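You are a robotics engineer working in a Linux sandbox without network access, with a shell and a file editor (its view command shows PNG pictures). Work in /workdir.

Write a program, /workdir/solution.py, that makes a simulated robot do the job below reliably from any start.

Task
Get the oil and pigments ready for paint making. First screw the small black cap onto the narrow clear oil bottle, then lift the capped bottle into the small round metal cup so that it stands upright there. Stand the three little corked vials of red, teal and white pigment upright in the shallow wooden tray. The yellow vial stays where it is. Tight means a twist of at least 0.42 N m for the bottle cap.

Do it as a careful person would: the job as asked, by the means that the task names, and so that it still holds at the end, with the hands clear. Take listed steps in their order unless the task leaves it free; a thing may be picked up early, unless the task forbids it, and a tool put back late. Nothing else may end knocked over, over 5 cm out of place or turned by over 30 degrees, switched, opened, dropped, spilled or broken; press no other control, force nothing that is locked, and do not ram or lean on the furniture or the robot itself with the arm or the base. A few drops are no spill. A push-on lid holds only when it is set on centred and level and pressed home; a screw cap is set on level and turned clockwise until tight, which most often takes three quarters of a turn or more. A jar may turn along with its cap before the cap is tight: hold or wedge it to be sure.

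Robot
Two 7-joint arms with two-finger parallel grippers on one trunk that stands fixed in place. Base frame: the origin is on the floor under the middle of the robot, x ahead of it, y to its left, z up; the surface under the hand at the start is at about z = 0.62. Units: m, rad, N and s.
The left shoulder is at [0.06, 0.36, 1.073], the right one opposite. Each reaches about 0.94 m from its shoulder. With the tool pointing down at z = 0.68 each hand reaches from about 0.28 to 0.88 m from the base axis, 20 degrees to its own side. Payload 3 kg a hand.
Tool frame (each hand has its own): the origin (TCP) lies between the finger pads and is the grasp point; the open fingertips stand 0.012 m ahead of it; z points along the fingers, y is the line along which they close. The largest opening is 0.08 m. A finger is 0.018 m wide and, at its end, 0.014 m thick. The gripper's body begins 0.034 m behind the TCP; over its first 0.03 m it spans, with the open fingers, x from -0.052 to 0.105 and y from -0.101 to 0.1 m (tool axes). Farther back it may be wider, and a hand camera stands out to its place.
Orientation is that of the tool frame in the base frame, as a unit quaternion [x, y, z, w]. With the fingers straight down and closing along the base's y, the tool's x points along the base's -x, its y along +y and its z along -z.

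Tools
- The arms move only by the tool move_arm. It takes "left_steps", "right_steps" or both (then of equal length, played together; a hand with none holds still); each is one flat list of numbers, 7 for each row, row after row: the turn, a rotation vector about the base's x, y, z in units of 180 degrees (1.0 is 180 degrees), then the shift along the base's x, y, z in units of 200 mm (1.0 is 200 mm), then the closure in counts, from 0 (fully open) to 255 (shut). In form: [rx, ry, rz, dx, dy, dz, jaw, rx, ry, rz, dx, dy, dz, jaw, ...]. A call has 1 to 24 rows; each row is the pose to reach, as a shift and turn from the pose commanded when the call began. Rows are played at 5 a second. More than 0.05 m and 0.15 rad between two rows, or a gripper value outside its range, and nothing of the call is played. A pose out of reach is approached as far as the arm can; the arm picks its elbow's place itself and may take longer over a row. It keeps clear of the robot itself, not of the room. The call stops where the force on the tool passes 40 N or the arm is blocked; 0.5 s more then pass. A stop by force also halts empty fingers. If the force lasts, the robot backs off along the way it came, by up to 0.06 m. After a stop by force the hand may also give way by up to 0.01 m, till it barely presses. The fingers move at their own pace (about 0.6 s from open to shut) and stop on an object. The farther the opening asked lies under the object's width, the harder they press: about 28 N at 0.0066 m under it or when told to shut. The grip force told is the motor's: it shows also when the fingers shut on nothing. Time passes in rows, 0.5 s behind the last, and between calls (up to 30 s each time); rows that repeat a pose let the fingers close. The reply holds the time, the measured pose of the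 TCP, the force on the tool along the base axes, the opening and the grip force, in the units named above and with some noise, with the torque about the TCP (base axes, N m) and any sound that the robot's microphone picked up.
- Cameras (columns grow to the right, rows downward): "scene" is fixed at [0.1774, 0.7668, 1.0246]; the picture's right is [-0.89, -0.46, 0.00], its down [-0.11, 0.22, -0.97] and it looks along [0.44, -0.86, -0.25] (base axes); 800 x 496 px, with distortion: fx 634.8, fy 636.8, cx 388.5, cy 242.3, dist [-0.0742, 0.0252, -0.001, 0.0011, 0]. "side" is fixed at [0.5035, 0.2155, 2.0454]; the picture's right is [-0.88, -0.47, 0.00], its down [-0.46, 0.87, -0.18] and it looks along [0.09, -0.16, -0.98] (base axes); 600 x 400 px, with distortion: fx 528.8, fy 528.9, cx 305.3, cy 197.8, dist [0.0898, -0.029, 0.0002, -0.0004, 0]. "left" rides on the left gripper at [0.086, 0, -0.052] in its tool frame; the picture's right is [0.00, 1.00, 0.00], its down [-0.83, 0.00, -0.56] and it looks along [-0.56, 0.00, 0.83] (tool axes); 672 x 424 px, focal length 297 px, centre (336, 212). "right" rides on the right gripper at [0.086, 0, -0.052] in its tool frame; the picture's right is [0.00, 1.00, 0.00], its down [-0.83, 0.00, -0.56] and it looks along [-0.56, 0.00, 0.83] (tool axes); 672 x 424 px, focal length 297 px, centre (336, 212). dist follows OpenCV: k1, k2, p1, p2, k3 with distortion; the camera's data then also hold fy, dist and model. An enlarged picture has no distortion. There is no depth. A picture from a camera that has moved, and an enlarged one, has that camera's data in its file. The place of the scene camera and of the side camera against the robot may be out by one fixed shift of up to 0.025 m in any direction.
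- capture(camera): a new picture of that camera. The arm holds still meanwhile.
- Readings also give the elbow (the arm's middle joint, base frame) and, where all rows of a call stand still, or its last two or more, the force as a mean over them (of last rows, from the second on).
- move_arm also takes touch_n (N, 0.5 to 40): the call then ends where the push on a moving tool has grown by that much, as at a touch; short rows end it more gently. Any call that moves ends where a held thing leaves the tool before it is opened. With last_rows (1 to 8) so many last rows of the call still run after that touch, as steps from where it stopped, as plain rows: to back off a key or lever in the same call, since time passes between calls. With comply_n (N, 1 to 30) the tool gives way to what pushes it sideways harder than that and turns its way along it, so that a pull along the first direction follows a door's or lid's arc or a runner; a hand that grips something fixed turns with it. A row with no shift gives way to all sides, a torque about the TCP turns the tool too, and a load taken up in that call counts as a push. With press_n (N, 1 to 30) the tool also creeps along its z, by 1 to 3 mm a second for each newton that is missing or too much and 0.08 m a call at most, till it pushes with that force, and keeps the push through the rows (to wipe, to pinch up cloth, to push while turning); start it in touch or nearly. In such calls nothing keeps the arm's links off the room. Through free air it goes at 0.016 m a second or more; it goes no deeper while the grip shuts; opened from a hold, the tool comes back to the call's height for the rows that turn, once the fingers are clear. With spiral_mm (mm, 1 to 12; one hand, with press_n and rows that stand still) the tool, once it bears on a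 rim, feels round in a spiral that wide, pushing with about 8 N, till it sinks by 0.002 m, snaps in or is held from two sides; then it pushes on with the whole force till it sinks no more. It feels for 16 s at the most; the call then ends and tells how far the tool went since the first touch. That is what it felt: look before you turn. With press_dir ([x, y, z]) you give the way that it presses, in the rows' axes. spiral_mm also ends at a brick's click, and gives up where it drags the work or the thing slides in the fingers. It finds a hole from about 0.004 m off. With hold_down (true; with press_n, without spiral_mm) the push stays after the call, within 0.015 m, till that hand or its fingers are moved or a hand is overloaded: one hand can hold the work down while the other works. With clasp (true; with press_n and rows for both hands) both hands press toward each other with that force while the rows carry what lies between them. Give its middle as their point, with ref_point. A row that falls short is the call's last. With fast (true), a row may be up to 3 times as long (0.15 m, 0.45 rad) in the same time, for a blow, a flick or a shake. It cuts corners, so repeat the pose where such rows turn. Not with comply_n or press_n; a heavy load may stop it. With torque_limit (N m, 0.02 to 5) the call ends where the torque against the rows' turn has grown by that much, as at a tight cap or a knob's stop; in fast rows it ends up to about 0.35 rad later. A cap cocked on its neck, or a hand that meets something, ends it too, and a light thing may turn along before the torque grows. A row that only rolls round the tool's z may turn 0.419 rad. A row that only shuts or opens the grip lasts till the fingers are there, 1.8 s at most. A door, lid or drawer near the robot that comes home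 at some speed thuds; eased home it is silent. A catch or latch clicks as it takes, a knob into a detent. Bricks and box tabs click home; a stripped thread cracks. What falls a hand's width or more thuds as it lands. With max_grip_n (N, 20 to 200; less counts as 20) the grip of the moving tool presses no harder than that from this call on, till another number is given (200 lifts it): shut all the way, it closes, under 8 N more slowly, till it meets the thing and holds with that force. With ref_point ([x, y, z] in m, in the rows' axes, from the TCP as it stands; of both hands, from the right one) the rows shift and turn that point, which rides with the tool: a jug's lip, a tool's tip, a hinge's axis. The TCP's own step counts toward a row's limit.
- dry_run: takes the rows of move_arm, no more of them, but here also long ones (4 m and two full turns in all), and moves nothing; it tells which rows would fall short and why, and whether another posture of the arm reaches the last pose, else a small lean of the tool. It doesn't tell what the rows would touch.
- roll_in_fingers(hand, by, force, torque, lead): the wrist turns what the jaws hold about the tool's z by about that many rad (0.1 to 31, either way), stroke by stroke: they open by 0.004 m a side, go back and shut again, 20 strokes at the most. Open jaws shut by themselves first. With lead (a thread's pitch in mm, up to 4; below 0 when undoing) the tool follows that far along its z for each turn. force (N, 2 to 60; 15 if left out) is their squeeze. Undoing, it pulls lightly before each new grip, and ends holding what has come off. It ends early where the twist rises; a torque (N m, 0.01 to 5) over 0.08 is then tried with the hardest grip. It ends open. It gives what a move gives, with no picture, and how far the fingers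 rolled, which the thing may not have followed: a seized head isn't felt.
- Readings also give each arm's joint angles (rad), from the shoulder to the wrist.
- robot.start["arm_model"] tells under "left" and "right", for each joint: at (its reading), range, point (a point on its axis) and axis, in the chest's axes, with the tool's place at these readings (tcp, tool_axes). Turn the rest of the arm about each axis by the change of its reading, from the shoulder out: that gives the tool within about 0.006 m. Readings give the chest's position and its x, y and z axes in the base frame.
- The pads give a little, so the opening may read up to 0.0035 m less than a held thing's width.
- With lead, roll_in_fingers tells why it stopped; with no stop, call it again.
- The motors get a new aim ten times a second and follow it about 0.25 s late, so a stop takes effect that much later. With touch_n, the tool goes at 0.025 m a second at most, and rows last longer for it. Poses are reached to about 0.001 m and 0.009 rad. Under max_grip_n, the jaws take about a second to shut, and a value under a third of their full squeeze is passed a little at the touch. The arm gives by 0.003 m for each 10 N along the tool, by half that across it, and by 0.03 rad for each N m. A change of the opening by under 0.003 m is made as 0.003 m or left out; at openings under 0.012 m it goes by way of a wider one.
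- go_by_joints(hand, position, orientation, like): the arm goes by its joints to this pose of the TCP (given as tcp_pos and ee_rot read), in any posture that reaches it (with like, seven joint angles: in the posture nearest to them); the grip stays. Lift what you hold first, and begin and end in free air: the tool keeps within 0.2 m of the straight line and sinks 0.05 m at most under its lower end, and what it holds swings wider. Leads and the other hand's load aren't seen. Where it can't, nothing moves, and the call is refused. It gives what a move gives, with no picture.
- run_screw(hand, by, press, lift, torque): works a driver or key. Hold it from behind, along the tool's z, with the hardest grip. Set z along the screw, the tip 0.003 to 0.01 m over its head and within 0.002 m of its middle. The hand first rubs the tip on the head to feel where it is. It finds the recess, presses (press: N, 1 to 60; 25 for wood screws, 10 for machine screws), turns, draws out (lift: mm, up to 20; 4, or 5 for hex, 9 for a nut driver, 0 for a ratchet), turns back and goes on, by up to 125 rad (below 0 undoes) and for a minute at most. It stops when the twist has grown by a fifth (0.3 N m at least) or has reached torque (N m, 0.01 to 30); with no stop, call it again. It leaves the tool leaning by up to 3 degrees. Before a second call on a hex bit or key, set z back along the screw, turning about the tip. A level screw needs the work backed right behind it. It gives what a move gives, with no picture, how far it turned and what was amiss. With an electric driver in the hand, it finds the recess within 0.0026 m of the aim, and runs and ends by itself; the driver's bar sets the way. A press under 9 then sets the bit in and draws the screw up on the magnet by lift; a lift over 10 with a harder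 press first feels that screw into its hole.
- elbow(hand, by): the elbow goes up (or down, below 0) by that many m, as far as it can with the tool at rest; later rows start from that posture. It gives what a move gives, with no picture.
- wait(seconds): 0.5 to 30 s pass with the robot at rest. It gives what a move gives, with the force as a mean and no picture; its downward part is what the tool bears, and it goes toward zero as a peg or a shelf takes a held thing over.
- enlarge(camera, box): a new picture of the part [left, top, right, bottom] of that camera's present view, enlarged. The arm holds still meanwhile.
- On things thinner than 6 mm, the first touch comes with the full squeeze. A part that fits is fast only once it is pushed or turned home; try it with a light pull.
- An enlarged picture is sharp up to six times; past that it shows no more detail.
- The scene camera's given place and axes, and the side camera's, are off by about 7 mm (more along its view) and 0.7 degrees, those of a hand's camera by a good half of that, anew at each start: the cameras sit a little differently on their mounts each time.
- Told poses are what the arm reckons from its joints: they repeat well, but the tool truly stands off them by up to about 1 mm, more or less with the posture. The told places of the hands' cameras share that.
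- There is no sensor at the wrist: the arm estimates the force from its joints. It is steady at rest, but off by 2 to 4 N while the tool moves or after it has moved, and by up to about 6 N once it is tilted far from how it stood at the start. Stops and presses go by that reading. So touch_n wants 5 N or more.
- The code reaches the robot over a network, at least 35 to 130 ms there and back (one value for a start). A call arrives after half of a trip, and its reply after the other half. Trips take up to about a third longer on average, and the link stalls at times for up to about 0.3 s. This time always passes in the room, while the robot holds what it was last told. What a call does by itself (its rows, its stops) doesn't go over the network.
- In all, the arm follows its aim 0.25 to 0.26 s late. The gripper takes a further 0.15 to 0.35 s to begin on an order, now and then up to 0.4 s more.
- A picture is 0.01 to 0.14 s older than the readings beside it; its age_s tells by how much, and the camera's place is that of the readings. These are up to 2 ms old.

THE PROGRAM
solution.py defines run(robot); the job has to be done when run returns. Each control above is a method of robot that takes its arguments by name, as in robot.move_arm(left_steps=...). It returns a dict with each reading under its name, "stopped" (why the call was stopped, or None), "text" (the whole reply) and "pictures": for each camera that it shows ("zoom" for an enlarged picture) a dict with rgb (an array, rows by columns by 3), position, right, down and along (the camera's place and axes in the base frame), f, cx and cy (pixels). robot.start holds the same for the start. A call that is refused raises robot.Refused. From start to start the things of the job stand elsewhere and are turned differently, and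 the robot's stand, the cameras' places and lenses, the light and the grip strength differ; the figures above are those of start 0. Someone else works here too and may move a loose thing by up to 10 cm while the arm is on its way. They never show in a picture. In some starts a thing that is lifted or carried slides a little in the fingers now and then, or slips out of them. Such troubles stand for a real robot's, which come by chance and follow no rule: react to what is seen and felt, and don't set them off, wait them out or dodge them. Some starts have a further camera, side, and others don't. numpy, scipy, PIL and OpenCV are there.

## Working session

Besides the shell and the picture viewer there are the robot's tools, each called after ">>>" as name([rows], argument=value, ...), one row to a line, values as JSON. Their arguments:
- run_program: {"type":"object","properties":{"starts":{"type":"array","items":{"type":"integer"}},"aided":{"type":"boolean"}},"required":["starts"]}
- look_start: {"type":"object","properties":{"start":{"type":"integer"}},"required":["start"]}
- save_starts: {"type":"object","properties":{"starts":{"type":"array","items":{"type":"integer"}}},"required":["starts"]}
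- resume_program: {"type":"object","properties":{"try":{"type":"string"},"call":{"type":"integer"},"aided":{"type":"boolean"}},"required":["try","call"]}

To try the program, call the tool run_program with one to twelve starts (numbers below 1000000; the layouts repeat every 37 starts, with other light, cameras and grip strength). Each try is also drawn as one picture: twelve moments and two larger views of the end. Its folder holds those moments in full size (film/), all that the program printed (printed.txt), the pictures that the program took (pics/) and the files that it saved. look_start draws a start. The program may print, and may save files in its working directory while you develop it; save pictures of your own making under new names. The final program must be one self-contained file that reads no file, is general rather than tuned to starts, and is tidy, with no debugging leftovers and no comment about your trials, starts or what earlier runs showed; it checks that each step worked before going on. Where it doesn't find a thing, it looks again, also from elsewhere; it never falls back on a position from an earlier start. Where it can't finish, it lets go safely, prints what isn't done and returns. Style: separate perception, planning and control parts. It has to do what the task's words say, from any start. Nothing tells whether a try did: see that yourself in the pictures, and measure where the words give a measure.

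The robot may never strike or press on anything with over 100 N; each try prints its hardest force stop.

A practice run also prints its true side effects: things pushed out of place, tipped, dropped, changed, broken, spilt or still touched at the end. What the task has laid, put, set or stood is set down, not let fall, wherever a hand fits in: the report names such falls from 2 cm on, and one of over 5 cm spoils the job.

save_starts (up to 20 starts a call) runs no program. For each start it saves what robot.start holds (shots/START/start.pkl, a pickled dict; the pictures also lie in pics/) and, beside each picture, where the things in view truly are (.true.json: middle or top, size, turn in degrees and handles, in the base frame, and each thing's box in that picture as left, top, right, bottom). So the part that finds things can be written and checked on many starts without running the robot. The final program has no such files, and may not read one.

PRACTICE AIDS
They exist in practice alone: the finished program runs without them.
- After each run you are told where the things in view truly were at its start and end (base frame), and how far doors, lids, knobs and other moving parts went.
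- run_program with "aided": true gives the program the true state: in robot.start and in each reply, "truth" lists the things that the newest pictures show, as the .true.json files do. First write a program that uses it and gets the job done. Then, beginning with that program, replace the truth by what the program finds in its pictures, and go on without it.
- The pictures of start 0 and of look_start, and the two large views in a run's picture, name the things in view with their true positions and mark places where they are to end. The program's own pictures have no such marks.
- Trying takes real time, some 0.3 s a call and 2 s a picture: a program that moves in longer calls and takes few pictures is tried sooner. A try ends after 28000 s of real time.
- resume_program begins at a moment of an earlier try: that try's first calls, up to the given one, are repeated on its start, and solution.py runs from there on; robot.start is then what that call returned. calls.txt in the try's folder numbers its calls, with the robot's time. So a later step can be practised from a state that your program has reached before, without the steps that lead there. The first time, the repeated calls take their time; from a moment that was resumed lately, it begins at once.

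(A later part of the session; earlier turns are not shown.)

```bash
cd /workdir && sed -n 1,420p parts/1_perception.py
```

```text
# ======================================================================================
# Perception: pictures and the cameras' mounts
# ======================================================================================

NO_BALLS = np.zeros((0, 4))


def sample(image, pixels):
    """The image's values at pixels of any batch shape, interpolated; zero outside the image."""
    flat = np.ascontiguousarray(pixels, np.float32).reshape(-1, pixels.shape[-2], 2)
    return cv2.remap(image, flat, None, cv2.INTER_LINEAR).reshape(pixels.shape[:-1] + image.shape[2:])


def ramp(value, low, high):
    return np.clip((value - low) / (high - low), 0, 1)


def bench_grid(step):
    """Points that cover all of the bench's plane within the robot's sight."""
    x, y = np.meshgrid(np.arange(0.15, 1.25, step), np.arange(-0.75, 0.75, step), indexing="ij")
    return np.stack([x, y, np.full_like(x, BENCH_Z)], -1)


def box_corners(low, high):
    return np.array(np.meshgrid(*zip(low, high))).reshape(3, -1).T


class View:
    """One picture of a hand's camera, with what stood in front of it."""

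    def __init__(self, hand, picture, pose, opening, other_arm, load):
        self.hand, self.pose, self.opening, self.other_arm, self.load = hand, pose, opening, other_arm, load
        red, green, blue = np.moveaxis(np.log(cv2.GaussianBlur(picture["rgb"].astype(np.float32), (0, 0), 0.6) + 8), -1, 0)
        self.colour = np.stack([(red + green + blue) / 3, red - green, green - blue], -1)
        self.focal, self.centre = picture["f"], np.array([picture["cx"], picture["cy"]]) - 0.5
        self.told_origin = np.array(picture["position"])
        self.told_axes = Rotation.from_matrix(np.stack([picture[key] for key in ("right", "down", "along")], 1)).as_matrix()
        self.mount(np.zeros(6))
        self.clear, self.wood = self.beside_fingers(), np.zeros(3, np.float32)

    def mount(self, error):
        """Correct the camera's told place by a shift and a turn in its own axes."""
        self.origin, self.axes = self.told_origin + self.told_axes @ error[:3], self.told_axes @ turn(error[3:])

    def project(self, points):
        local = (points - self.origin) @ self.axes
        return self.centre + self.focal * local[..., :2] / np.maximum(local[..., 2:], 1e-3)

    def on_plane(self, pixels, height):
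        rays = np.concatenate([(pixels - self.centre) / self.focal, np.ones_like(pixels[..., :1])], -1) @ self.axes.T
        return self.origin + rays * (height - self.origin[2]) / np.minimum(rays[..., 2:], -1e-3)

    def beside_fingers(self):
        """A mask of the pixels that the hand's own fingers leave free."""
        clear = np.pad(np.ones(np.subtract(self.colour.shape[:2], 6), np.float32), 3)
        gap, (pos, rot) = self.opening / 2, self.pose
        tip = box_corners((-0.0105, gap - 0.001, -0.011), (0.0105, gap + 0.016, 0.0135))
        root = box_corners((-0.012, gap + 0.004, -0.05), (0.012, gap + 0.031, -0.032))
        for side in (-1, 1):
            hull = cv2.convexHull(self.project(pos + np.vstack([tip, root]) * (1, side, 1) @ rot.T).astype(np.int32))
            cv2.fillConvexPoly(clear, hull, 0.0)
        return clear

    def shows(self, points, balls=NO_BALLS):
        """Which points lie in the picture, hidden neither by the arms nor by the balls."""
        balls = np.vstack([self.other_arm, balls])
        rays, centres = points - self.origin, balls[:, :3] - self.origin
        along = unit(rays) @ centres.T
        hidden = (along > 0) & (along < norm(rays)[..., None]) & (norm(centres) ** 2 - along ** 2 < balls[:, 3] ** 2)
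        return (sample(self.clear, self.project(points)) > 0.99) & ~hidden.any(-1)

    def painted(self, paint, points):
        """How much the picture looks like that paint at the points, from 0 to 1."""
        return likeness(paint, sample(self.colour, self.project(points)) - self.wood)


def wood_colour(views):
    """The usual colour of the bench's middle in these views."""
    grid = bench_grid(0.01)
    middle = grid[(np.abs(grid[..., :2] - (0.65, 0.0)) < (0.2, 0.35)).all(-1)]
    return np.median(np.vstack([sample(view.colour, view.project(middle))[view.shows(middle)] for view in views]), axis=0)


def likeness(paint, colour):
    """How much colours look like a paint. They are logs of brightness, red/green and green/blue, less the wood's."""
    light, red, yellow = np.moveaxis(colour, -1, 0)
    plain = ramp(np.abs(red), 0.45, 0.3) * ramp(np.abs(yellow), 0.55, 0.4)
    grey = -red - yellow
    return {
        "wood": lambda: ramp(np.hypot(red, yellow), 0.14, 0.06) * ramp(light, -0.8, -0.5),
        "bench": lambda: ramp(grey, 0.22, 0.12) * ramp(grey, -0.3, -0.2) * plain * ramp(light, -1.0, -0.7),
        "red": lambda: ramp(red, 0.2, 0.4),
        "teal": lambda: ramp(-red, 0.25, 0.45),
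        "yellow": lambda: ramp(yellow - red, 0.3, 0.5),
        "white": lambda: plain * ramp(grey, 0.04, 0.14) * ramp(light, -0.8, -0.55),
        "cork": lambda: plain * ramp(grey, 0.02, -0.08),
        "tray": lambda: plain * ramp(grey, -0.02, -0.1),
        "metal": lambda: plain * ramp(grey, 0.15, 0.28) * ramp(light, -1.4, -1.1),
        "oil": lambda: plain * ramp(grey, 0.08, 0.18) * ramp(light, 0.1, -0.1),
        "glass": lambda: plain * ramp(grey, -0.04, 0.04),
        "ring": lambda: plain * ramp(light, -0.25, -0.6),
        "black": lambda: plain * np.maximum(ramp(light, -0.55, -0.85), ramp(grey, 0.2, 0.3) * ramp(light, 0.3, 0.0)),
    }[paint]()


class Calibration:
    """Finds how the hands' cameras sit on their mounts by matching the bench's grain between views."""
    STEP, PATCH = 0.0015, 20
    MOUNT_SPREAD, POSE_SPREAD = (0.004, 0.004, 0.009, 0.007, 0.007, 0.007), (0.0005,) * 3 + (0.001,) * 3

    def __init__(self, views):
        self.views, self.grid = views, bench_grid(self.STEP)
        self.spreads = np.array(self.MOUNT_SPREAD * 2 + self.POSE_SPREAD * len(views))

    def grain(self, view):
        """The bench's fine texture as seen from above, and where it shows."""
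        pixels = view.project(self.grid)
        wood = cv2.erode(np.float32(view.painted("wood", self.grid) * sample(view.clear, pixels) > 0.5), np.ones((9, 9)))
        light = sample(view.colour[..., 0], pixels) * wood
        fine, broad = (cv2.GaussianBlur(light, (0, 0), size) / (cv2.GaussianBlur(wood, (0, 0), size) + 1e-4)
                       for size in (1.2, 5))
        return np.clip(fine - broad, -0.04, 0.04) * wood, wood

    def match(self, patch, around):
        """Where the patch lies in a wider one, in cells from its middle, and how sure that is; or None."""
        scores = cv2.matchTemplate(around, patch, cv2.TM_CCOEFF_NORMED)
        peak = np.array(np.unravel_index(scores.argmax(), scores.shape))
        if scores.max() < 0.6 or peak.min() < 1 or peak.max() > len(scores) - 2:
            return None
        near = scores[peak[0] - 1:peak[0] + 2, peak[1] - 1:peak[1] + 2].astype(float)
        slope = np.array([near[2, 1] - near[0, 1], near[1, 2] - near[1, 0]]) / 2
        skew = (near[0, 2] + near[2, 0] - near[0, 0] - near[2, 2]) / 4
        bend = np.array([[2 * near[1, 1] - near[0, 1] - near[2, 1], skew], [skew, 2 * near[1, 1] - near[1, 0] - near[1, 2]]])
        if np.linalg.eigvalsh(bend)[0] < 0.004:
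            return None
        return peak - len(scores) // 2 + np.linalg.solve(bend, slope), np.linalg.cholesky(bend / (1.05 - near[1, 1])).T

    def matches(self, reach):
        """Rows of (first view, second view, pixel in the first, pixel in the second, weight)."""
        grains, rows, wide = [self.grain(view) for view in self.views], [], self.PATCH + reach
        cells = list(product(*(range(wide, size - wide, 30) for size in self.grid.shape[:2])))
        for a, b in combinations(range(len(self.views)), 2):
            for i, j in cells if self.views[a].hand == self.views[b].hand or (a + b) % 3 == 0 else ():
                patch, around = (np.s_[i - half:i + half + 1, j - half:j + half + 1] for half in (self.PATCH, wide))
                found = (min(grains[a][1][patch].mean(), grains[b][1][patch].mean()) > 0.95
                         and self.match(grains[a][0][patch], grains[b][0][around]))
                if found:
                    rows.append((a, b, self.views[a].project(self.grid[i, j]),
                                 self.views[b].project(self.grid[i, j] + self.STEP * np.r_[found[0], 0]), found[1]))
        return rows

    def misfit(self, errors, first, second, first_pixels, second_pixels, weights):
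        errors, apart = (errors * self.spreads).reshape(-1, 6), np.zeros((len(first), 2))
        for k, view in enumerate(self.views):
            view.mount(errors[HANDS.index(view.hand)] + errors[2 + k])
            apart[first == k] += view.on_plane(first_pixels[first == k], BENCH_Z)[:, :2]
            apart[second == k] -= view.on_plane(second_pixels[second == k], BENCH_Z)[:, :2]
        return (weights @ apart[..., None]).ravel() / 0.0005

    def solve(self):
        """The error of each hand's camera mount, as a shift and a turn."""
        errors, nudges = np.zeros(len(self.spreads)), np.eye(len(self.spreads))
        for reach, tolerances in ((14, (8, 4, 2, 1, 0.5)), (4, (1, 1, 1))):
            columns = [np.array(column) for column in zip(*self.matches(reach))]
            for tolerance in tolerances if columns else ():
                misfit = self.misfit(errors, *columns)
                slopes = np.stack([self.misfit(errors + 1e-3 * nudge, *columns) - misfit for nudge in nudges]) / 1e-3
                weighted = slopes * 0.1 / (1 + (misfit / tolerance) ** 2)
                errors -= np.linalg.solve(weighted @ slopes.T + nudges, weighted @ misfit + errors)
        return dict(zip(HANDS, (errors * self.spreads).reshape(-1, 6)))


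# ======================================================================================
# Perception: fitting the things' outlines to the pictures
# ======================================================================================

@dataclass(frozen=True)
class Part:
    """A convex part of a thing: its corners, and the paint that shows that deep inside its outline.

    A hole has its paint around it, at a negative depth.
    """
    corners: np.ndarray
    paint: str
    depth: float
    samples: int
    opaque: bool = False

    def ball(self, thing):
        middle = self.corners.mean(0)
        return np.r_[thing.pos + thing.rot @ middle, 0.95 * norm(self.corners - middle).max()]


def drum(radius, bottom, top):
    around = np.linspace(0, 2 * np.pi, 32, endpoint=False)
    return np.array([(radius * np.cos(a), radius * np.sin(a), z) for z in sorted({bottom, top}) for a in around])


RING = Part(drum(0.0166, 0.15, 0.152), "ring", 0.0015, 48)
BOTTLE_BODY = [Part(drum(0.0297, 0.097, 0.097), "oil", 0.006, 32), Part(drum(0.0308, 0.004, 0.11), "glass", 0.004, 32)]
PARTS = {
    CAP: [Part(drum(0.0165, 0.0, 0.0154), "black", 0.004, 64)],
    CUP: [Part(drum(0.0365, 0.06, 0.06), "metal", 0.005, 48), Part(drum(0.04, 0.06, 0.06), "metal", 0.006, 48)],
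    TRAY: [Part(box_corners((-0.0813, -0.0663, 0.0), (0.0813, 0.0663, 0.0297)), "tray", 0.004, 160),
           Part(box_corners((-0.0772, -0.0622, 0.029), (0.0772, 0.0622, 0.029)), "tray", -0.002, 80)],
    OPEN_BOTTLE: [RING, Part(drum(0.0134, RING_HEIGHT, RING_HEIGHT), "ring", -0.0015, 32)] + BOTTLE_BODY,
    CAPPED_BOTTLE: [Part(drum(0.0166, 0.1555, 0.171), "black", 0.004, 64, opaque=True), RING] + BOTTLE_BODY,
}
CORK = Part(drum(0.0094, 0.045, 0.056), "cork", 0.004, 32, opaque=True)


def parts_of(thing):
    """A thing's parts; the opaque ones hide those after them."""
    if thing.shape is VIAL:
        return [CORK, Part(drum(0.0114, 0.045, 0.045), thing.name, 0.004, 16), Part(drum(0.011, 0.0, 0.045), thing.name, 0.005, 56)]
    return PARTS[thing.shape]


def screen_balls(things):
    """Balls that hide about as much as the things do."""
    return np.reshape([(*thing.pos + z * thing.axis, 1.15 * radius) for thing in things if thing.shape is not TRAY
                       for radius, bottom, top in thing.shape.stack
                       for z in np.linspace(bottom, top, 3 + int((top - bottom) / radius))[1:-1]], (-1, 4))


def outline(view, thing, part):
    """Points along a part's outline in a view, and the directions in the picture that lead outward from them."""
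    corners = thing.pos + part.corners @ thing.rot.T
    loop = corners[cv2.convexHull(view.project(corners).astype(np.float32), returnPoints=False)[:, 0]]
    loop = np.vstack([loop, loop[:1]])
    way = np.r_[0, np.cumsum(norm(np.diff(unit(loop - view.origin), axis=0)))]
    at = way[-1] * (np.arange(part.samples) + np.array([[0.3], [0.5], [0.7]])) / part.samples
    behind, points, ahead = np.stack([np.interp(at, way, column) for column in loop.T], -1)
    return points, unit(view.project(ahead) - view.project(behind))[:, ::-1] * (1, -1)


@dataclass
class Freedom:
    """The ways in which a thing may be off: rows of a shift and a turn about the pivot, each as far as it may go."""
    twists: np.ndarray
    pivot: np.ndarray

    @classmethod
    def on_bench(cls, thing, reach, swing):
        twists = [(reach, 0, 0, 0, 0, 0), (0, reach, 0, 0, 0, 0), (0, 0, 0, 0, 0, swing)]
        return cls(np.array(twists[:2 if thing.shape is not TRAY and abs(thing.axis[2]) > 0.9 else 3]), thing.middle)

    @classmethod
    def in_fingers(cls, pos, rot):
        zero = np.zeros(3)
        return cls(np.array([np.r_[0.008 * rot[:, 0], zero], np.r_[0.012 * rot[:, 2], zero], np.r_[zero, 0.15 * rot[:, 1]]]), pos)

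    def moved(self, thing, amounts):
        shift, spin = np.split(amounts @ self.twists, 2)
        return replace(thing, pos=self.pivot + shift + turn(spin) @ (thing.pos - self.pivot), rot=turn(spin) @ thing.rot)

    def slopes(self, view, points, outward):
        """By how many pixels each twist moves each point of an outline outward."""
        moves = self.twists[:, None, :3] + np.cross(self.twists[:, None, 3:], points - self.pivot)
        return 100 * ((view.project(points + 0.01 * moves) - view.project(points)) * outward).sum(-1).T


def edge_evidence(view, part, points, stride, reach):
    """For each point of an outline: how much the picture looks like the part's edge, at strides across it."""
    pixels = view.project(points)[:, None] + np.arange(-reach - 8, reach + 9)[:, None] * stride[:, None]
    colours = sample(view.colour, pixels)
    light = np.exp(colours[..., 0])
    step = (((light[:, 6:-2] - light[:, 2:-6]) / cv2.blur(light, (13, 1))[:, 4:-4]) ** 2
            + ((colours[:, 8:, 1:] - colours[:, :-8, 1:]) ** 2).sum(-1))
    edge = (step / (cv2.dilate(step, np.ones((1, 9))) + 0.05 ** 2))[:, 4:-4]
    inward = (part.depth * view.focal / norm(points - view.origin))[:, None, None] * unit(stride)[:, None]
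    pixels = pixels[:, 8:-8]
    deep, shallow, outside = (likeness(part.paint, sample(view.colour, pixels + way * inward) - view.wood)
                              for way in (-1, -0.25, 1))
    return edge * np.maximum(deep, shallow) * (1 - 0.4 * outside) * sample(view.clear, pixels)


def read_outlines(thing, views, screens, freedom, scale):
    """For each part in each view: the evidence across its visible outline, and how the freedom moves that outline."""
    for view in views:
        balls = screens
        for part in parts_of(thing):
            points, outward = outline(view, thing, part)
            shown = view.shows(points, balls)
            if shown.sum() >= 4:
                points, outward = points[shown], outward[shown]
                stride = np.maximum(0.5, 0.0003 * view.focal / ((points - view.origin) @ view.axes[:, 2:]))
                slopes = freedom.slopes(view, points, outward) / stride
                reach = int(min(scale * np.abs(slopes).sum(1).max(), 300)) + 3
                yield edge_evidence(view, part, points, stride * outward, reach), slopes
            if part.opaque:
                balls = np.vstack([balls, part.ball(thing)])


@dataclass
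class Fit:
    """A thing laid onto the pictures: the share of its outline found, how many whole outlines showed, and its error."""
    thing: Thing
    score: float
    shown: float
    error: float


def fit_outline(thing, views, screens, freedom, scales=(1, 0.25, 0.06)):
    """Move the thing within its freedom, in finer and finer steps, to where its outline is best borne out."""
    axes = len(freedom.twists)
    steps = np.array(list(product(np.linspace(-1, 1, 15), repeat=axes)))
    amounts = np.zeros(axes)
    for scale in scales:
        trials, total, count = amounts + scale * steps, 0.0, 1e-9
        for evidence, slopes in read_outlines(freedom.moved(thing, amounts), views, screens, freedom, scale):
            spread = int(scale * np.abs(slopes).sum(1).mean() / 14)
            evidence = cv2.GaussianBlur(cv2.dilate(evidence, np.ones((1, 2 * spread + 1))), (7, 1), 1.5)
            index = np.rint(scale * steps @ slopes.T).astype(int) + evidence.shape[1] // 2
            total = total + evidence[np.arange(len(slopes)), index.clip(0, evidence.shape[1] - 1)].sum(1)
            count += len(slopes)
        amounts = trials[np.argmax(total / count - 0.12 * norm(trials) ** 2)]
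    return judge(freedom.moved(thing, amounts), views, screens, freedom)


def judge(thing, views, screens, freedom):
    """How well the thing's outline is borne out, on the whole and in the direction where it is least so."""
    read = list(read_outlines(thing, views, screens, freedom, 0.0))
    if not read:
        return Fit(thing, 0.0, 0.0, np.inf)
    borne = np.concatenate([evidence[:, 1:-1].max(1) for evidence, _ in read])
    slopes = np.vstack([slopes for _, slopes in read])[:, :2] / norm(freedom.twists[:2, :3])
    angles = np.radians(np.arange(0, 180, 15))
    weights = (slopes @ [np.cos(angles), np.sin(angles)]) ** 2 + 1.0
    whole = sum(part.samples for part in parts_of(thing))
    return Fit(thing, (borne @ weights / weights.sum(0)).min(), len(borne) / whole,
               np.sqrt(whole / ((borne + 1e-6) @ weights).min()))


# ======================================================================================
# Perception: the bench, and keeping track of the things on it
# ======================================================================================

CELL = 0.005
FOUND, SURE, GONE = 0.38, 0.6, 0.2
MARKS = {VIAL: (None, 0.024), CAP: ("ring", 0.008), CUP: ("metal", 0.06), TRAY: ("tray", 0.015),
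         OPEN_BOTTLE: ("oil", 0.08), CAPPED_BOTTLE: ("oil", 0.08)}


def votes(views, paint, points, screens=NO_BALLS):
    """The share of the views that see that paint at each point, among those that show the point."""
    shown = np.array([view.shows(points, screens) for view in views])
    return (shown * [view.painted(paint, points) for view in views]).sum(0) / (shown.sum(0) + 1e-3)


def disc_mean(image, radius):
    cells = np.arange(-int(radius / CELL), int(radius / CELL) + 1)
    disc = np.hypot(*np.meshgrid(cells, cells)) <= radius / CELL
    return cv2.filter2D(image, -1, disc / disc.sum(), borderType=cv2.BORDER_CONSTANT)


def blobs(image, radius):
    """How much each cell is the middle of a round blob of that radius."""
    return 2 * disc_mean(image, radius) - 2 * disc_mean(image, 1.4 * radius + CELL)


def find_bench(views):
    """The bench's edges, from where the views agree on wood, and the fan, from its round white foot."""
    grid = bench_grid(CELL)
    bare = votes(views, "bench", grid) > 0.7
    rows, columns = (np.flatnonzero(count > 0.35 * count.max())[[0, -1]] for count in (bare.sum(1), bare.sum(0)))
    bench = Bench(*grid[rows, columns, :2])
    feet = blobs(votes(views, "white", grid + 0.01 * UP), FAN_FOOT) * bench.holds(grid, FAN_FOOT / 2)
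    if feet.max() > 0.5:
        bench.fan = grid[np.unravel_index(feet.argmax(), feet.shape)][:2]
    return bench


def find_clutter(views, bench, things):
    """The footprints of whatever else covers the bench."""
    grid = bench_grid(CELL)
    covered = (votes(views, "bench", grid, screen_balls(things)) < 0.7) & bench.holds(grid, 0.0)
    for thing in things:
        covered &= thing_gap(thing, grid) > 0.025
    if bench.fan is not None:
        covered &= norm(grid[..., :2] - bench.fan) > FAN_FOOT + 0.02
    boxes = cv2.connectedComponentsWithStats(cv2.morphologyEx(np.uint8(covered), cv2.MORPH_OPEN, np.ones((11, 11))))[2][1:]
    return tuple((grid[top, left, :2] - 0.01, grid[top + height - 1, left + width - 1, :2] + 0.01)
                 for left, top, width, height, _ in boxes)


def stances(shape):
    """The ways in which a thing may stand or, having fallen, lie: groups of rotations."""
    if shape is TRAY:
        return [yawed(np.radians(np.arange(0, 180, 15.0)))]
    lying = yawed(np.radians(np.arange(0, 180 if shape is CAP else 360, 20.0))) @ turn((0.0, np.pi / 2, 0.0))
    return [np.eye(3)[None]] + [lying] * (shape is not CUP)


class Eyes:
    """What is known of the bench and the things on it, kept up to date from the hands' cameras."""

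    def __init__(self):
        self.shapes, self.things, self.errors = dict(SHAPES), {}, {}
        self.lost = set(SHAPES)
        self.bench, self.woods, self.mounts = None, {}, dict.fromkeys(HANDS, np.zeros(6))

    def tune(self, view):
        view.wood = self.woods[view.hand]
        view.mount(self.mounts[view.hand])
        return view

    def survey(self, views):
        """Learn the cameras' colours and mounts, then find the bench and everything on it."""
        self.woods = {hand: wood_colour([view for view in views if view.hand == hand]) for hand in HANDS}
        self.mounts = Calibration(list(map(self.tune, views))).solve()
        self.bench = find_bench(list(map(self.tune, views)))
        self.search(views, ())
        self.bench.clutter = find_clutter(views, self.bench, self.others(()))

    def others(self, names):
        return [thing for name, thing in self.things.items() if name not in names and name not in self.lost]

    def note(self, thing, error):
        self.things[thing.name], self.errors[thing.name] = thing, max(error, 0.0012)
```

```bash
cd /workdir && sed -n 420,500p parts/1_perception.py && cat parts/3_control.py
```

```text
        self.things[thing.name], self.errors[thing.name] = thing, max(error, 0.0012)
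        self.lost.discard(thing.name)

    def rested(self, thing):
        """The thing at the height at which it rests: on the bench, or on the floor of the tray or the cup."""
        floor = BENCH_Z
        for holder in self.others([thing.name]):
            local = holder.local(thing.middle)[:2]
            if holder.shape is TRAY and (np.abs(local) < TRAY_HALF).all():
                floor += TRAY_FLOOR
            if holder.shape is CUP and norm(local) < CUP.radius:
                floor += CUP_FLOOR
        return replace(thing, pos=thing.pos + (floor - thing.lowest) * UP)

    def candidates(self, name, rots, views, screens):
        """The thing in those rotations at the spots where the views show a blob of its paint."""
        shape, grid = self.shapes[name], bench_grid(CELL)
        paint, height = MARKS[shape]
        lying = rots[0, 2, 2] < 0.5
        marks = votes(views, paint or name, grid + (shape.radius if lying else height) * UP, screens)
        strength = blobs(marks, min(shape.radius, TRAY_HALF.min())) * self.bench.holds(grid, 0.0)
        peaks = np.flatnonzero((strength == cv2.dilate(strength, np.ones((9, 9)))) & (strength > 0.08))
        spots = grid.reshape(-1, 3)[peaks[np.argsort(-strength.flat[peaks])]]
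        spots = [spot for spot in spots if self.has_room(name, spot)][:3 if len(rots) > 1 else 8]
        along = 0.6 * height if shape.radius > 0.03 else height
        return [self.rested(Thing(name, shape, spot - along * rot[:, 2], rot)) for spot in spots for rot in rots]

    def has_room(self, name, spot):
        others = [thing for thing in self.others([name]) if thing.shape is not TRAY and (name, thing.name) != ("bottle", "cup")]
        return (room_gap(self.bench, spot) > 0 or self.bench.fan is None) and all(
            thing_gap(thing, np.r_[spot[:2], thing.middle[2]]) > 0.004 for thing in others)

    def search(self, views, skip):
        """Seek the lost things all over the views. Returns the names of those found."""
        found = set()
        for name in [name for name in self.shapes if name in self.lost and name not in skip]:
            screens = screen_balls(self.others({name, *skip}) + [view.load for view in views if view.load])
            fits = []
            for rots in stances(self.shapes[name]):
                if max((fit.score for fit in fits), default=0) < 0.7:
                    rough = [fit_outline(thing, views, screens, Freedom.on_bench(thing, 0.02, 0.2), (1,))
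                             for thing in self.candidates(name, rots, views, screens)]
                    for fit in sorted(rough, key=lambda fit: -fit.score * min(fit.shown, 1))[:3]:
                        thing = self.rested(fit.thing)
                        fits.append(fit_outline(thing, views, screens, Freedom.on_bench(thing, 0.008, 0.1)))
                    fits = [fit for fit in fits if fit.shown > 0.7 and fit.score > FOUND + 0.2 / fit.shown]
            if fits:
                best = max(fits, key=lambda fit: fit.score)
                self.note(best.thing, best.error)
                found.add(name)
        return found

    def update(self, views, skip):
        """Check each thing in the newest view and seek the lost ones in all. Returns the names of those seen."""
        view, seen = views[-1], set()
        for thing in self.others(skip):
            screens = screen_balls(self.others({thing.name, *skip}) + [view.load] * bool(view.load))
            fit = fit_outline(thing, [view], screens, Freedom.on_bench(thing, 0.012, 0.1))
            if fit.shown > 0.35 and fit.score > FOUND and fit.error < 0.004:
                seen.add(thing.name)
                before, shift = self.errors[thing.name], fit.thing.pos - thing.pos
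                share = before ** 2 / (before ** 2 + fit.error ** 2) if norm(shift) < 4 * np.hypot(before, fit.error) else 1
                self.note(replace(thing, pos=thing.pos + share * shift,
                                  rot=turn(share * turn_between(thing.rot, fit.thing.rot)) @ thing.rot), min(before, fit.error))
            elif fit.shown > 0.6 and fit.score < GONE:
                self.lost.add(thing.name)
        return seen | self.search(views, skip)

    def measure_load(self, view):
        """The carried thing as it lies in the fingers now."""
        freedom = Freedom.in_fingers(*view.pose)
        fit = fit_outline(view.load, [view], NO_BALLS, freedom)
        slid = fit.score > max(FOUND, judge(view.load, [view], NO_BALLS, freedom).score + 0.2)
        return fit.thing if slid else view.load
# ======================================================================================
# Control: moves
# ======================================================================================

class Hands:
    """The robot's two arms: their readings, and moves given as poses in the base frame."""
    WIDEST = 0.08

    def __init__(self, robot):
        self.robot, self.readings = robot, robot.start
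        self.arms = {hand: Arm(robot.start, hand) for hand in HANDS}
        self.jaw = dict.fromkeys(HANDS, self.WIDEST)
        self.aim = {hand: self.pose(hand) for hand in HANDS}

    def read(self, hand, what):
        return np.array(self.readings[f"{hand}_{what}"], float)

    def pose(self, hand):
        return self.read(hand, "tcp_pos"), Rotation.from_quat(self.read(hand, "ee_rot")).as_matrix()

    def joints(self, hand):
        return self.read(hand, "joint angles")

    def opening(self, hand):
        return float(self.read(hand, "opening"))

    def balls(self, hand):
        return self.arms[hand].balls(self.joints(hand), self.opening(hand))

    def play(self, hand, turns, shifts, **options):
        """One call of move_arm. Returns why it stopped, or None."""
        counts = np.clip(255 * (1 - self.jaw[hand] / self.WIDEST), 0, 255)
        rows = np.c_[np.divide(turns, np.pi), np.divide(shifts, 0.2), np.full(len(turns), counts)]
        self.readings = self.robot.move_arm(**{f"{hand}_steps": rows.ravel().tolist()}, **options)
        pos, rot = self.aim[hand]
        off_course = self.readings["stopped"] or "press_n" in options or "out of reach" in self.readings["text"]
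        self.aim[hand] = self.pose(hand) if off_course else (pos + shifts[-1], turn(turns[-1]) @ rot)
        return self.readings["stopped"]

    def stay(self, hand, rows, **options):
        return self.play(hand, np.zeros((rows, 3)), np.zeros((rows, 3)), **options)

    def follow(self, hand, positions, rotations, step=0.025, **options):
        """Go through the poses in rows of at most step. Returns why the move stopped, or None."""
        pos, rot = self.aim[hand]
        positions, rotations = np.vstack([pos, positions]), np.concatenate([rot[None], rotations])
        turns = turn_between(rotations[:-1], rotations[1:])
        rows = np.maximum(norm(np.diff(positions, axis=0)) / step, norm(turns) / min(0.14, 5 * step + 0.02)) + 1e-6
        marks = np.r_[0, np.cumsum(rows)]
        at = np.interp(np.linspace(0, marks[-1], int(np.ceil(marks[-1])) + 1)[1:], marks, np.arange(len(marks)))
        leg = np.minimum(at.astype(int), len(rows) - 1)
        share = (at - leg)[:, None]
        path = positions[leg] + share * (positions[leg + 1] - positions[leg])
        facing = turn(share * turns[leg]) @ rotations[leg]
        for first in range(0, len(path), 24):
            part = slice(first, first + 24)
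            pos, rot = self.aim[hand]
            if norm(path[first] - pos) > 0.05 or norm(turn_between(rot, facing[first])) > 0.15:
                return "the way is out of reach"
            stopped = self.play(hand, turn_between(rot, facing[part]), path[part] - pos, **options)
            if stopped:
                return stopped
        return None

    def move(self, hand, pos, rot=None, step=0.025, **options):
        return self.follow(hand, pos[None], (self.aim[hand][1] if rot is None else rot)[None], step, **options)

    def settle(self, hand, pos, rot, tolerance):
        """Close the last small gap to a pose in free air, aiming past it by what the arm lags."""
        for _ in range(2):
            (at, facing), (aim_pos, aim_rot) = self.pose(hand), self.aim[hand]
            if norm((pos - at)[:2]) < tolerance and norm(pos - at) < 2 * tolerance and norm(turn_between(facing, rot)) < 0.012:
                return
            if norm(pos - aim_pos) < tolerance / 2:
                expect_free(self.move(hand, aim_pos + 0.7 * (pos - at), rot, 0.01))
            else:
                expect_free(self.move(hand, pos, rot, 0.01))
        if norm(pos - self.pose(hand)[0]) > 0.004:
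            raise Trouble(f"the {hand} hand does not reach its place")

    def set_opening(self, hand, width):
        self.jaw[hand] = width
        self.stay(hand, 1)

    def go(self, hand, postures):
        """Go by the joints through the postures, in stretches short enough to keep to the planned line."""
        for posture in postures:
            start = self.joints(hand)
            for joints in np.linspace(start, posture, 2 + int(np.abs(posture - start)[:6].max() / 1.2))[1:]:
                pos, rot = self.arms[hand].pose(joints)
                self.readings = self.robot.go_by_joints(hand=hand, position=pos.tolist(), like=joints.tolist(),
                                                        orientation=Rotation.from_matrix(rot).as_quat().tolist())
                self.aim[hand] = self.pose(hand) if self.readings["stopped"] else (pos, rot)
                expect_free(self.readings["stopped"])

    def twist(self, hand):
        """The torque about the vertical between that hand and the other, as both of them feel it."""
        return (self.read(hand, "ft_torque")[2] - self.read(OTHER[hand], "ft_torque")[2]) / 2


def expect_free(stopped):
    if stopped:
        raise Trouble(f"a move was stopped: {stopped}")


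# ======================================================================================
# Control: skills and the job
# ======================================================================================

class Worker:
    """Looks, picks, carries and screws, checking each step."""
    SURVEY = ((0.55, 0.08, 1.03, 45, -15), (0.52, 0.18, 0.93, -15, 0), (0.55, 0.12, 1.05, -70, -15))
    TIGHT = 0.42

    def __init__(self, robot):
        self.robot, self.hands, self.eyes = robot, Hands(robot), Eyes()
        self.loads = dict.fromkeys(HANDS)
        self.ways_out = {hand: [] for hand in HANDS}
        self.unsure = self.bottle_shifted = False

    @property
    def things(self):
        return self.eyes.things

    # ---- looking

    def view(self, hand, picture=None):
        hands, load = self.hands, self.loads[hand]
        picture = picture or self.robot.capture(camera=hand)["pictures"][hand]
        return View(hand, picture, hands.pose(hand), hands.opening(hand), hands.balls(OTHER[hand]),
                    load and load.thing(*hands.pose(hand)))

    def survey(self):
        """Picture the bench from high up with both hands, and find everything on it."""
        views = [self.view(hand, self.robot.start["pictures"].get(hand)) for hand in HANDS]
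        rests = {hand: arm.pose(arm.rest) for hand, arm in self.hands.arms.items()}
        expect_free(self.hands.move(HANDS[1], *rests[HANDS[1]], step=0.045))
        for hand in HANDS:
            for pos, rot in [viewpoint(hand, *place) for place in self.SURVEY] + [rests[hand]]:
                expect_free(self.hands.move(hand, pos, rot, 0.045))
                views.append(self.view(hand))
        self.eyes.survey(views)

    def look(self, hand, name=None, insist=True):
        """Take a fresh look. If insisted on, the named thing must show, to this hand's camera or to the other's."""
        for camera in (hand, OTHER[hand]):
            view = self.view(camera)
            seen = self.eyes.update(view, self.carried())
            if self.loads[camera]:
                self.loads[camera] = Load.taken(self.eyes.measure_load(view), *self.hands.pose(camera))
            if not self.eyes.lost and (name is None or name in seen or not insist):
                return name in seen
        if name in self.eyes.lost or insist and name and name not in seen:
            self.unsure = True
            raise Trouble(f"cannot see the {name}")
        return name in seen

    def carried(self):
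        return {load.name for load in self.loads.values() if load}

    def overview(self):
        """Look over the bench again, from more and more places, until nothing is missing."""
        seen = set()
        for hand in HANDS:
            self.rest(hand)
        for hand in HANDS:
            seen |= self.eyes.update(self.view(hand), ())
        for hand, pos, rot in plan_viewpoints():
            if seen >= self.eyes.wanted and not self.eyes.lost:
                break
            joints, reached = self.hands.arms[hand].natural(pos, rot)
            self.rest(OTHER[hand])
            way = reached and plan_transit(self.space(hand), joints)
            if way:
                self.hands.go(hand, way)
                seen |= self.eyes.update(self.view(hand), ())
        self.unsure = False

    # ---- getting about

    def space(self, hand, other_at_rest=False):
        hands, other = self.hands, self.hands.arms[OTHER[hand]]
        balls = other.balls(other.rest, hands.WIDEST) if other_at_rest else hands.balls(OTHER[hand])
        things = [thing for thing in self.things.values() if thing.name not in self.carried()]
        return Space(hands.arms[hand], hands.joints(hand), self.eyes.bench, things, balls)

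    def spaces(self):
        return [self.space(hand, other_at_rest=True) for hand in HANDS]

    def transit(self, hand, joints):
        way = plan_transit(self.space(hand), joints, self.hands.opening(hand))
        if way is None:
            raise Trouble(f"no free way for the {hand} arm")
        self.hands.go(hand, way)

    def rest(self, hand):
        if np.abs(self.hands.joints(hand) - self.hands.arms[hand].rest).max() > 0.3:
            self.transit(hand, self.hands.arms[hand].rest)

    def move_in(self, hand, pos, rot, step, touch):
        """A guarded move toward something, remembered so that the hand can leave the same way."""
        self.ways_out[hand].append(self.hands.aim[hand][0])
        return self.hands.move(hand, pos, rot, step, touch_n=touch)

    def back_out(self, hand):
        while self.ways_out[hand]:
            expect_free(self.hands.move(hand, self.ways_out[hand].pop(), step=0.015))

    def let_go(self, hand):
        if self.hands.jaw[hand] == 0:
            self.hands.set_opening(hand, self.hands.opening(hand) + RELEASE_PLAY + 0.002)
        self.loads[hand] = None
        self.back_out(hand)

    # ---- picking and placing

    def approach(self, grasp, name, opening, stations):
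        """Come to a grasp by way of the stations, following the thing with the camera. Returns the pose reached."""
        hand, hands = grasp.hand, self.hands
        planned = self.things[name].grip_point
        self.transit(hand, grasp.postures[-1])
        hands.jaw[hand] = opening
        for k, station in enumerate(stations):
            if k and self.move_in(hand, pos + station, grasp.rot, 0.006, 10):
                raise Trouble(f"touched something on the way to the {name}")
            self.look(hand, name, insist=not k)
            pos = grasp.pos + self.things[name].grip_point - planned
            if norm(pos - grasp.pos) > 0.008:
                raise Trouble(f"the {name} is not where it was")
            hands.settle(hand, pos + station, grasp.rot, 0.003 if station.any() else 0.0008)
        return pos, grasp.rot

    def close_on(self, hand, name, width):
        hands = self.hands
        hands.set_opening(hand, 0.0)
        if not -0.008 < hands.opening(hand) - width < 0.003:
            raise Trouble(f"the fingers did not close on the {name} as expected")

    def pick(self, name, grasp):
        shape = self.things[name].shape
        pos, rot = self.approach(grasp, name, shape.grip_width + FINGER_PLAY, (RISE[-1], np.zeros(3)))
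        self.close_on(grasp.hand, name, shape.grip_width)
        self.loads[grasp.hand] = Load.taken(self.things[name], pos, rot)
        self.ways_out[grasp.hand].clear()

    def check_grip(self, hand, stopped=None):
        load = self.loads[hand]
        if self.hands.opening(hand) < load.shape.grip_width / 2:
            self.loads[hand] = None
            self.eyes.dropped(load.thing(*self.hands.pose(hand)))
            raise Trouble(f"the {load.name} slipped out of the fingers")
        expect_free(stopped)

    def carry(self, hand, planner, target=None):
        """Carry the load to above its place, following the target with the camera. Returns the place."""
        hands = self.hands
        for _ in range(4):
            here = Grasp(hand, *hands.aim[hand], hands.joints(hand)[None], 0.0)
            plan = planner(self.space(hand), self.loads[hand], [here])
            if not plan:
                raise Trouble(f"no free way for the {self.loads[hand].name}")
            route, foot = plan[1], plan[1].foot
            anchor = target and self.things[target].local(foot)
            self.check_grip(hand, hands.move(hand, route.pos[LIFT_STEPS], route.rot[LIFT_STEPS], 0.015))
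            far = int(np.sum(norm((route.pos - route.pos[-1])[:, :2]) > 0.1))
            parts = [slice(LIFT_STEPS, far), slice(far, None)] if target and far > 2 * LIFT_STEPS else [slice(LIFT_STEPS, None)]
            unseen = True
            for part in parts:
                self.check_grip(hand, hands.follow(hand, route.pos[part], route.rot[part], 0.02))
                unseen &= not self.look(hand, target, insist=unseen and part is parts[-1])
                if target:
                    foot = self.things[target].pos + self.things[target].rot @ anchor
                if norm(foot - route.foot) > 0.008:
                    break
            else:
                return foot
        raise Trouble(f"the {target} keeps moving")

    def line_up(self, hand, foot):
        """Bring the load upright and exactly over the place. Returns the tool's pose with the load set down."""
        load, (pos, rot) = self.loads[hand], self.hands.aim[hand]
        rot = righting(rot @ load.rot[:, 2]) @ rot
        down = foot - rot @ load.pos
        self.hands.settle(hand, np.r_[down[:2], pos[2]], rot, 0.0006 if load.shape is CAP else 0.001)
        self.check_grip(hand)
        return down, rot

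    def lower(self, hand, down, rot, beyond):
        """Lower the load until it bears. Returns how far above the pose down that was."""
        hands = self.hands
        self.ways_out[hand].append(np.r_[down[:2], max(hands.pose(hand)[0][2], down[2] + HOVER)])
        stopped = hands.pose(hand)[0][2] > down[2] + 0.012 and hands.move(hand, down + 0.01 * UP, rot, 0.005, touch_n=7)
        self.check_grip(hand)
        if not stopped:
            stopped = hands.move(hand, down - beyond * UP, rot, 0.0015, touch_n=5)
            self.check_grip(hand)
        return hands.pose(hand)[0][2] - down[2] if stopped else -np.inf

    def set_down(self, hand, foot):
        name = self.loads[hand].name
        height = self.lower(hand, *self.line_up(hand, foot), 0.007)
        if not -0.005 < height < 0.012:
            raise Trouble(f"the {name} did not come to rest where it should")
        self.things[name] = replace(self.loads[hand].thing(*self.hands.pose(hand)), pos=foot, rot=np.eye(3))
        self.let_go(hand)
        self.look(hand, name)

    def transfer(self, name, grasp, planner, target=None):
        self.rest(OTHER[grasp.hand])
        self.pick(name, grasp)
        self.set_down(grasp.hand, self.carry(grasp.hand, planner, target))

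    def shift(self, name, grasp, foot, heights):
        """Move a thing to another spot of the bench."""
        goal = Goal(foot[None], np.zeros(1), heights)
        self.transfer(name, grasp, lambda *state: plan_route(*state, goal))

    def deliver(self, names, target, goal_of):
        """Take one of the named things to the target, or first to a spot from which that can be done."""
        goal = goal_of()
        plan = plan_delivery(self.spaces(), [self.things[name] for name in names], goal)
        if not plan:
            raise Trouble(f"no way to bring the {' or the '.join(names)} to the {target}")
        thing, grasp, route = plan
        if norm(goal.feet - route.foot).min() > 1e-6:
            return self.shift(thing.name, grasp, route.foot, BENCH_HEIGHTS)
        known = self.things[target].pos.copy()
        return self.transfer(thing.name, grasp, lambda *state: (
            norm(self.things[target].pos - known) < 0.008 and plan_route(*state, goal)
            or plan_route(*state, goal_of())), target)

    def recover(self):
        """Put down whatever is held, free both hands and look over the bench again."""
        for hand in sorted(HANDS, key=lambda hand: not self.loads[hand]):
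            if self.loads[hand]:
                self.back_out(hand)
                thing = self.loads[hand].thing(*self.hands.pose(hand))
                spots = free_spots(self.eyes.bench, self.space(hand).things, thing, thing.pos, 120)[::3]
                goal = bench_goal(spots, thing.pos, BENCH_HEIGHTS + (0.2,))
                self.set_down(hand, self.carry(hand, lambda *state: plan_route(*state, goal)))
            self.let_go(hand)
        if self.eyes.lost or self.unsure:
            self.overview()

    # ---- the cap

    def hold_bottle(self, hold):
        back = -HOLD_STANDOFF * unit(hold.rot[:, 2] * (1, 1, 0))
        self.approach(hold, "bottle", self.hands.WIDEST, (back + HOLD_RISE * UP, back, np.zeros(3)))
        self.close_on(hold.hand, "bottle", 2 * OPEN_BOTTLE.radius)

    def seat_cap(self, hand):
        """Set the carried cap on the neck so that it sinks to the start of the thread."""
        hands = self.hands
        foot = self.carry(hand, lambda *state: plan_cap_route(*state, self.things["bottle"]), "bottle")
        down, rot = self.line_up(hand, foot)
        height = self.lower(hand, down - SEATED * UP, rot, 0.006)
        if height > SEATED / 2:
            hands.stay(hand, 10, press_n=8, spiral_mm=4)
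            self.check_grip(hand)
            height = hands.pose(hand)[0][2] - down[2] + SEATED
        if not abs(height) < SEATED / 2:
            raise Trouble("the cap does not sit on the neck")

    def screw_cap(self, hand):
        """Turn the seated cap clockwise, stroke by stroke, until it takes well over the twist asked for."""
        hands = self.hands
        (seated, start), turned = hands.pose(hand), 0.0
        self.loads[hand] = None
        for stroke in range(10):
            slack = hands.twist(hand)
            stiff = hands.play(hand, np.outer(np.linspace(0, -STROKE, 15)[1:], UP), np.zeros((14, 3)),
                               press_n=4 if stroke else 6, torque_limit=0.3)
            for _ in range(12 if stiff else 0):
                if hands.twist(hand) - slack > self.TIGHT + 0.22 or turn_between(hands.pose(hand)[1], start)[2] > STROKE + 0.15:
                    break
                hands.play(hand, [-0.06 * UP], [np.zeros(3)])
            turned += turn_between(hands.pose(hand)[1], start)[2]
            loaded = hands.twist(hand)
            hands.set_opening(hand, CAP.grip_width + RELEASE_PLAY)
            if loaded - hands.twist(hand) > self.TIGHT + 0.1:
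                return turned
            expect_free(hands.move(hand, seated - PITCH * turned / (2 * np.pi) * UP, start))
            self.close_on(hand, "cap", CAP.grip_width)
        raise Trouble("the cap does not get tight")

    # ---- the steps of the job

    def cap_bottle(self):
        bottle, cap = self.things["bottle"], self.things["cap"]
        capping = plan_capping(self.spaces(), bottle, cap)
        if not capping or capping.cost > 5 and not self.bottle_shifted:
            move = plan_work_spot(self.spaces(), bottle, cap)
            if move:
                self.shift("bottle", move[0], move[1].foot, OPEN_BOTTLE_HEIGHTS)
                self.bottle_shifted = True
                return
        if not capping:
            raise Trouble("no way to hold the bottle and reach it with the cap")
        holder, turner = capping.hold.hand, capping.grasp.hand
        self.rest(turner)
        self.hold_bottle(capping.hold)
        self.pick("cap", capping.grasp)
        self.seat_cap(turner)
        self.screw_cap(turner)
        self.eyes.capped()
        self.let_go(turner)
        self.rest(turner)
        self.let_go(holder)

    def bottle_into_cup(self):
        self.deliver(["bottle"], "cup", lambda: cup_goal(self.spaces(), self.things["cup"]))

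    def vial_into_tray(self):
        names = [name for name in VIALS if name in self.things and not self.in_tray(name)]
        self.deliver(names, "tray", lambda: tray_goal(self.spaces(), self.things["tray"],
                                                      [self.things[name] for name in names]))

    def in_tray(self, name):
        vial, tray = self.things.get(name), self.things.get("tray")
        return bool(vial and tray and vial.upright and (np.abs(tray.local(vial.pos)[:2]) < TRAY_HALF - TRAY_WALL).all())

    def open_steps(self):
        """What is not done yet, in the order of the job: {description: (step, things that it needs)}."""
        bottle, cup = self.things.get("bottle"), self.things.get("cup")
        steps = {}
        if not (bottle and bottle.shape is CAPPED_BOTTLE):
            steps["the cap is not tight on the bottle"] = self.cap_bottle, ("bottle", "cap")
        if not (bottle and cup and bottle.upright and norm((bottle.pos - cup.pos)[:2]) < 0.02):
            steps["the bottle does not stand in the cup"] = self.bottle_into_cup, ("bottle", "cup")
        if not all(map(self.in_tray, VIALS)):
            steps["not all three vials stand in the tray"] = self.vial_into_tray, ("tray",)
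        return steps


def run(robot):
    worker = Worker(robot)
    worker.survey()
    troubles, troubled = 0, False
    while troubles < 6:
        try:
            if troubled:
                worker.recover()
                troubled = False
            steps = worker.open_steps()
            if not steps:
                worker.overview()
                if not worker.open_steps():
                    break
                continue
            next(iter(steps.values()))[0]()
        except Trouble as trouble:
            print("trouble:", trouble)
            troubles, troubled = troubles + 1, True
    for text in worker.open_steps():
        print("Not done:", text)
```

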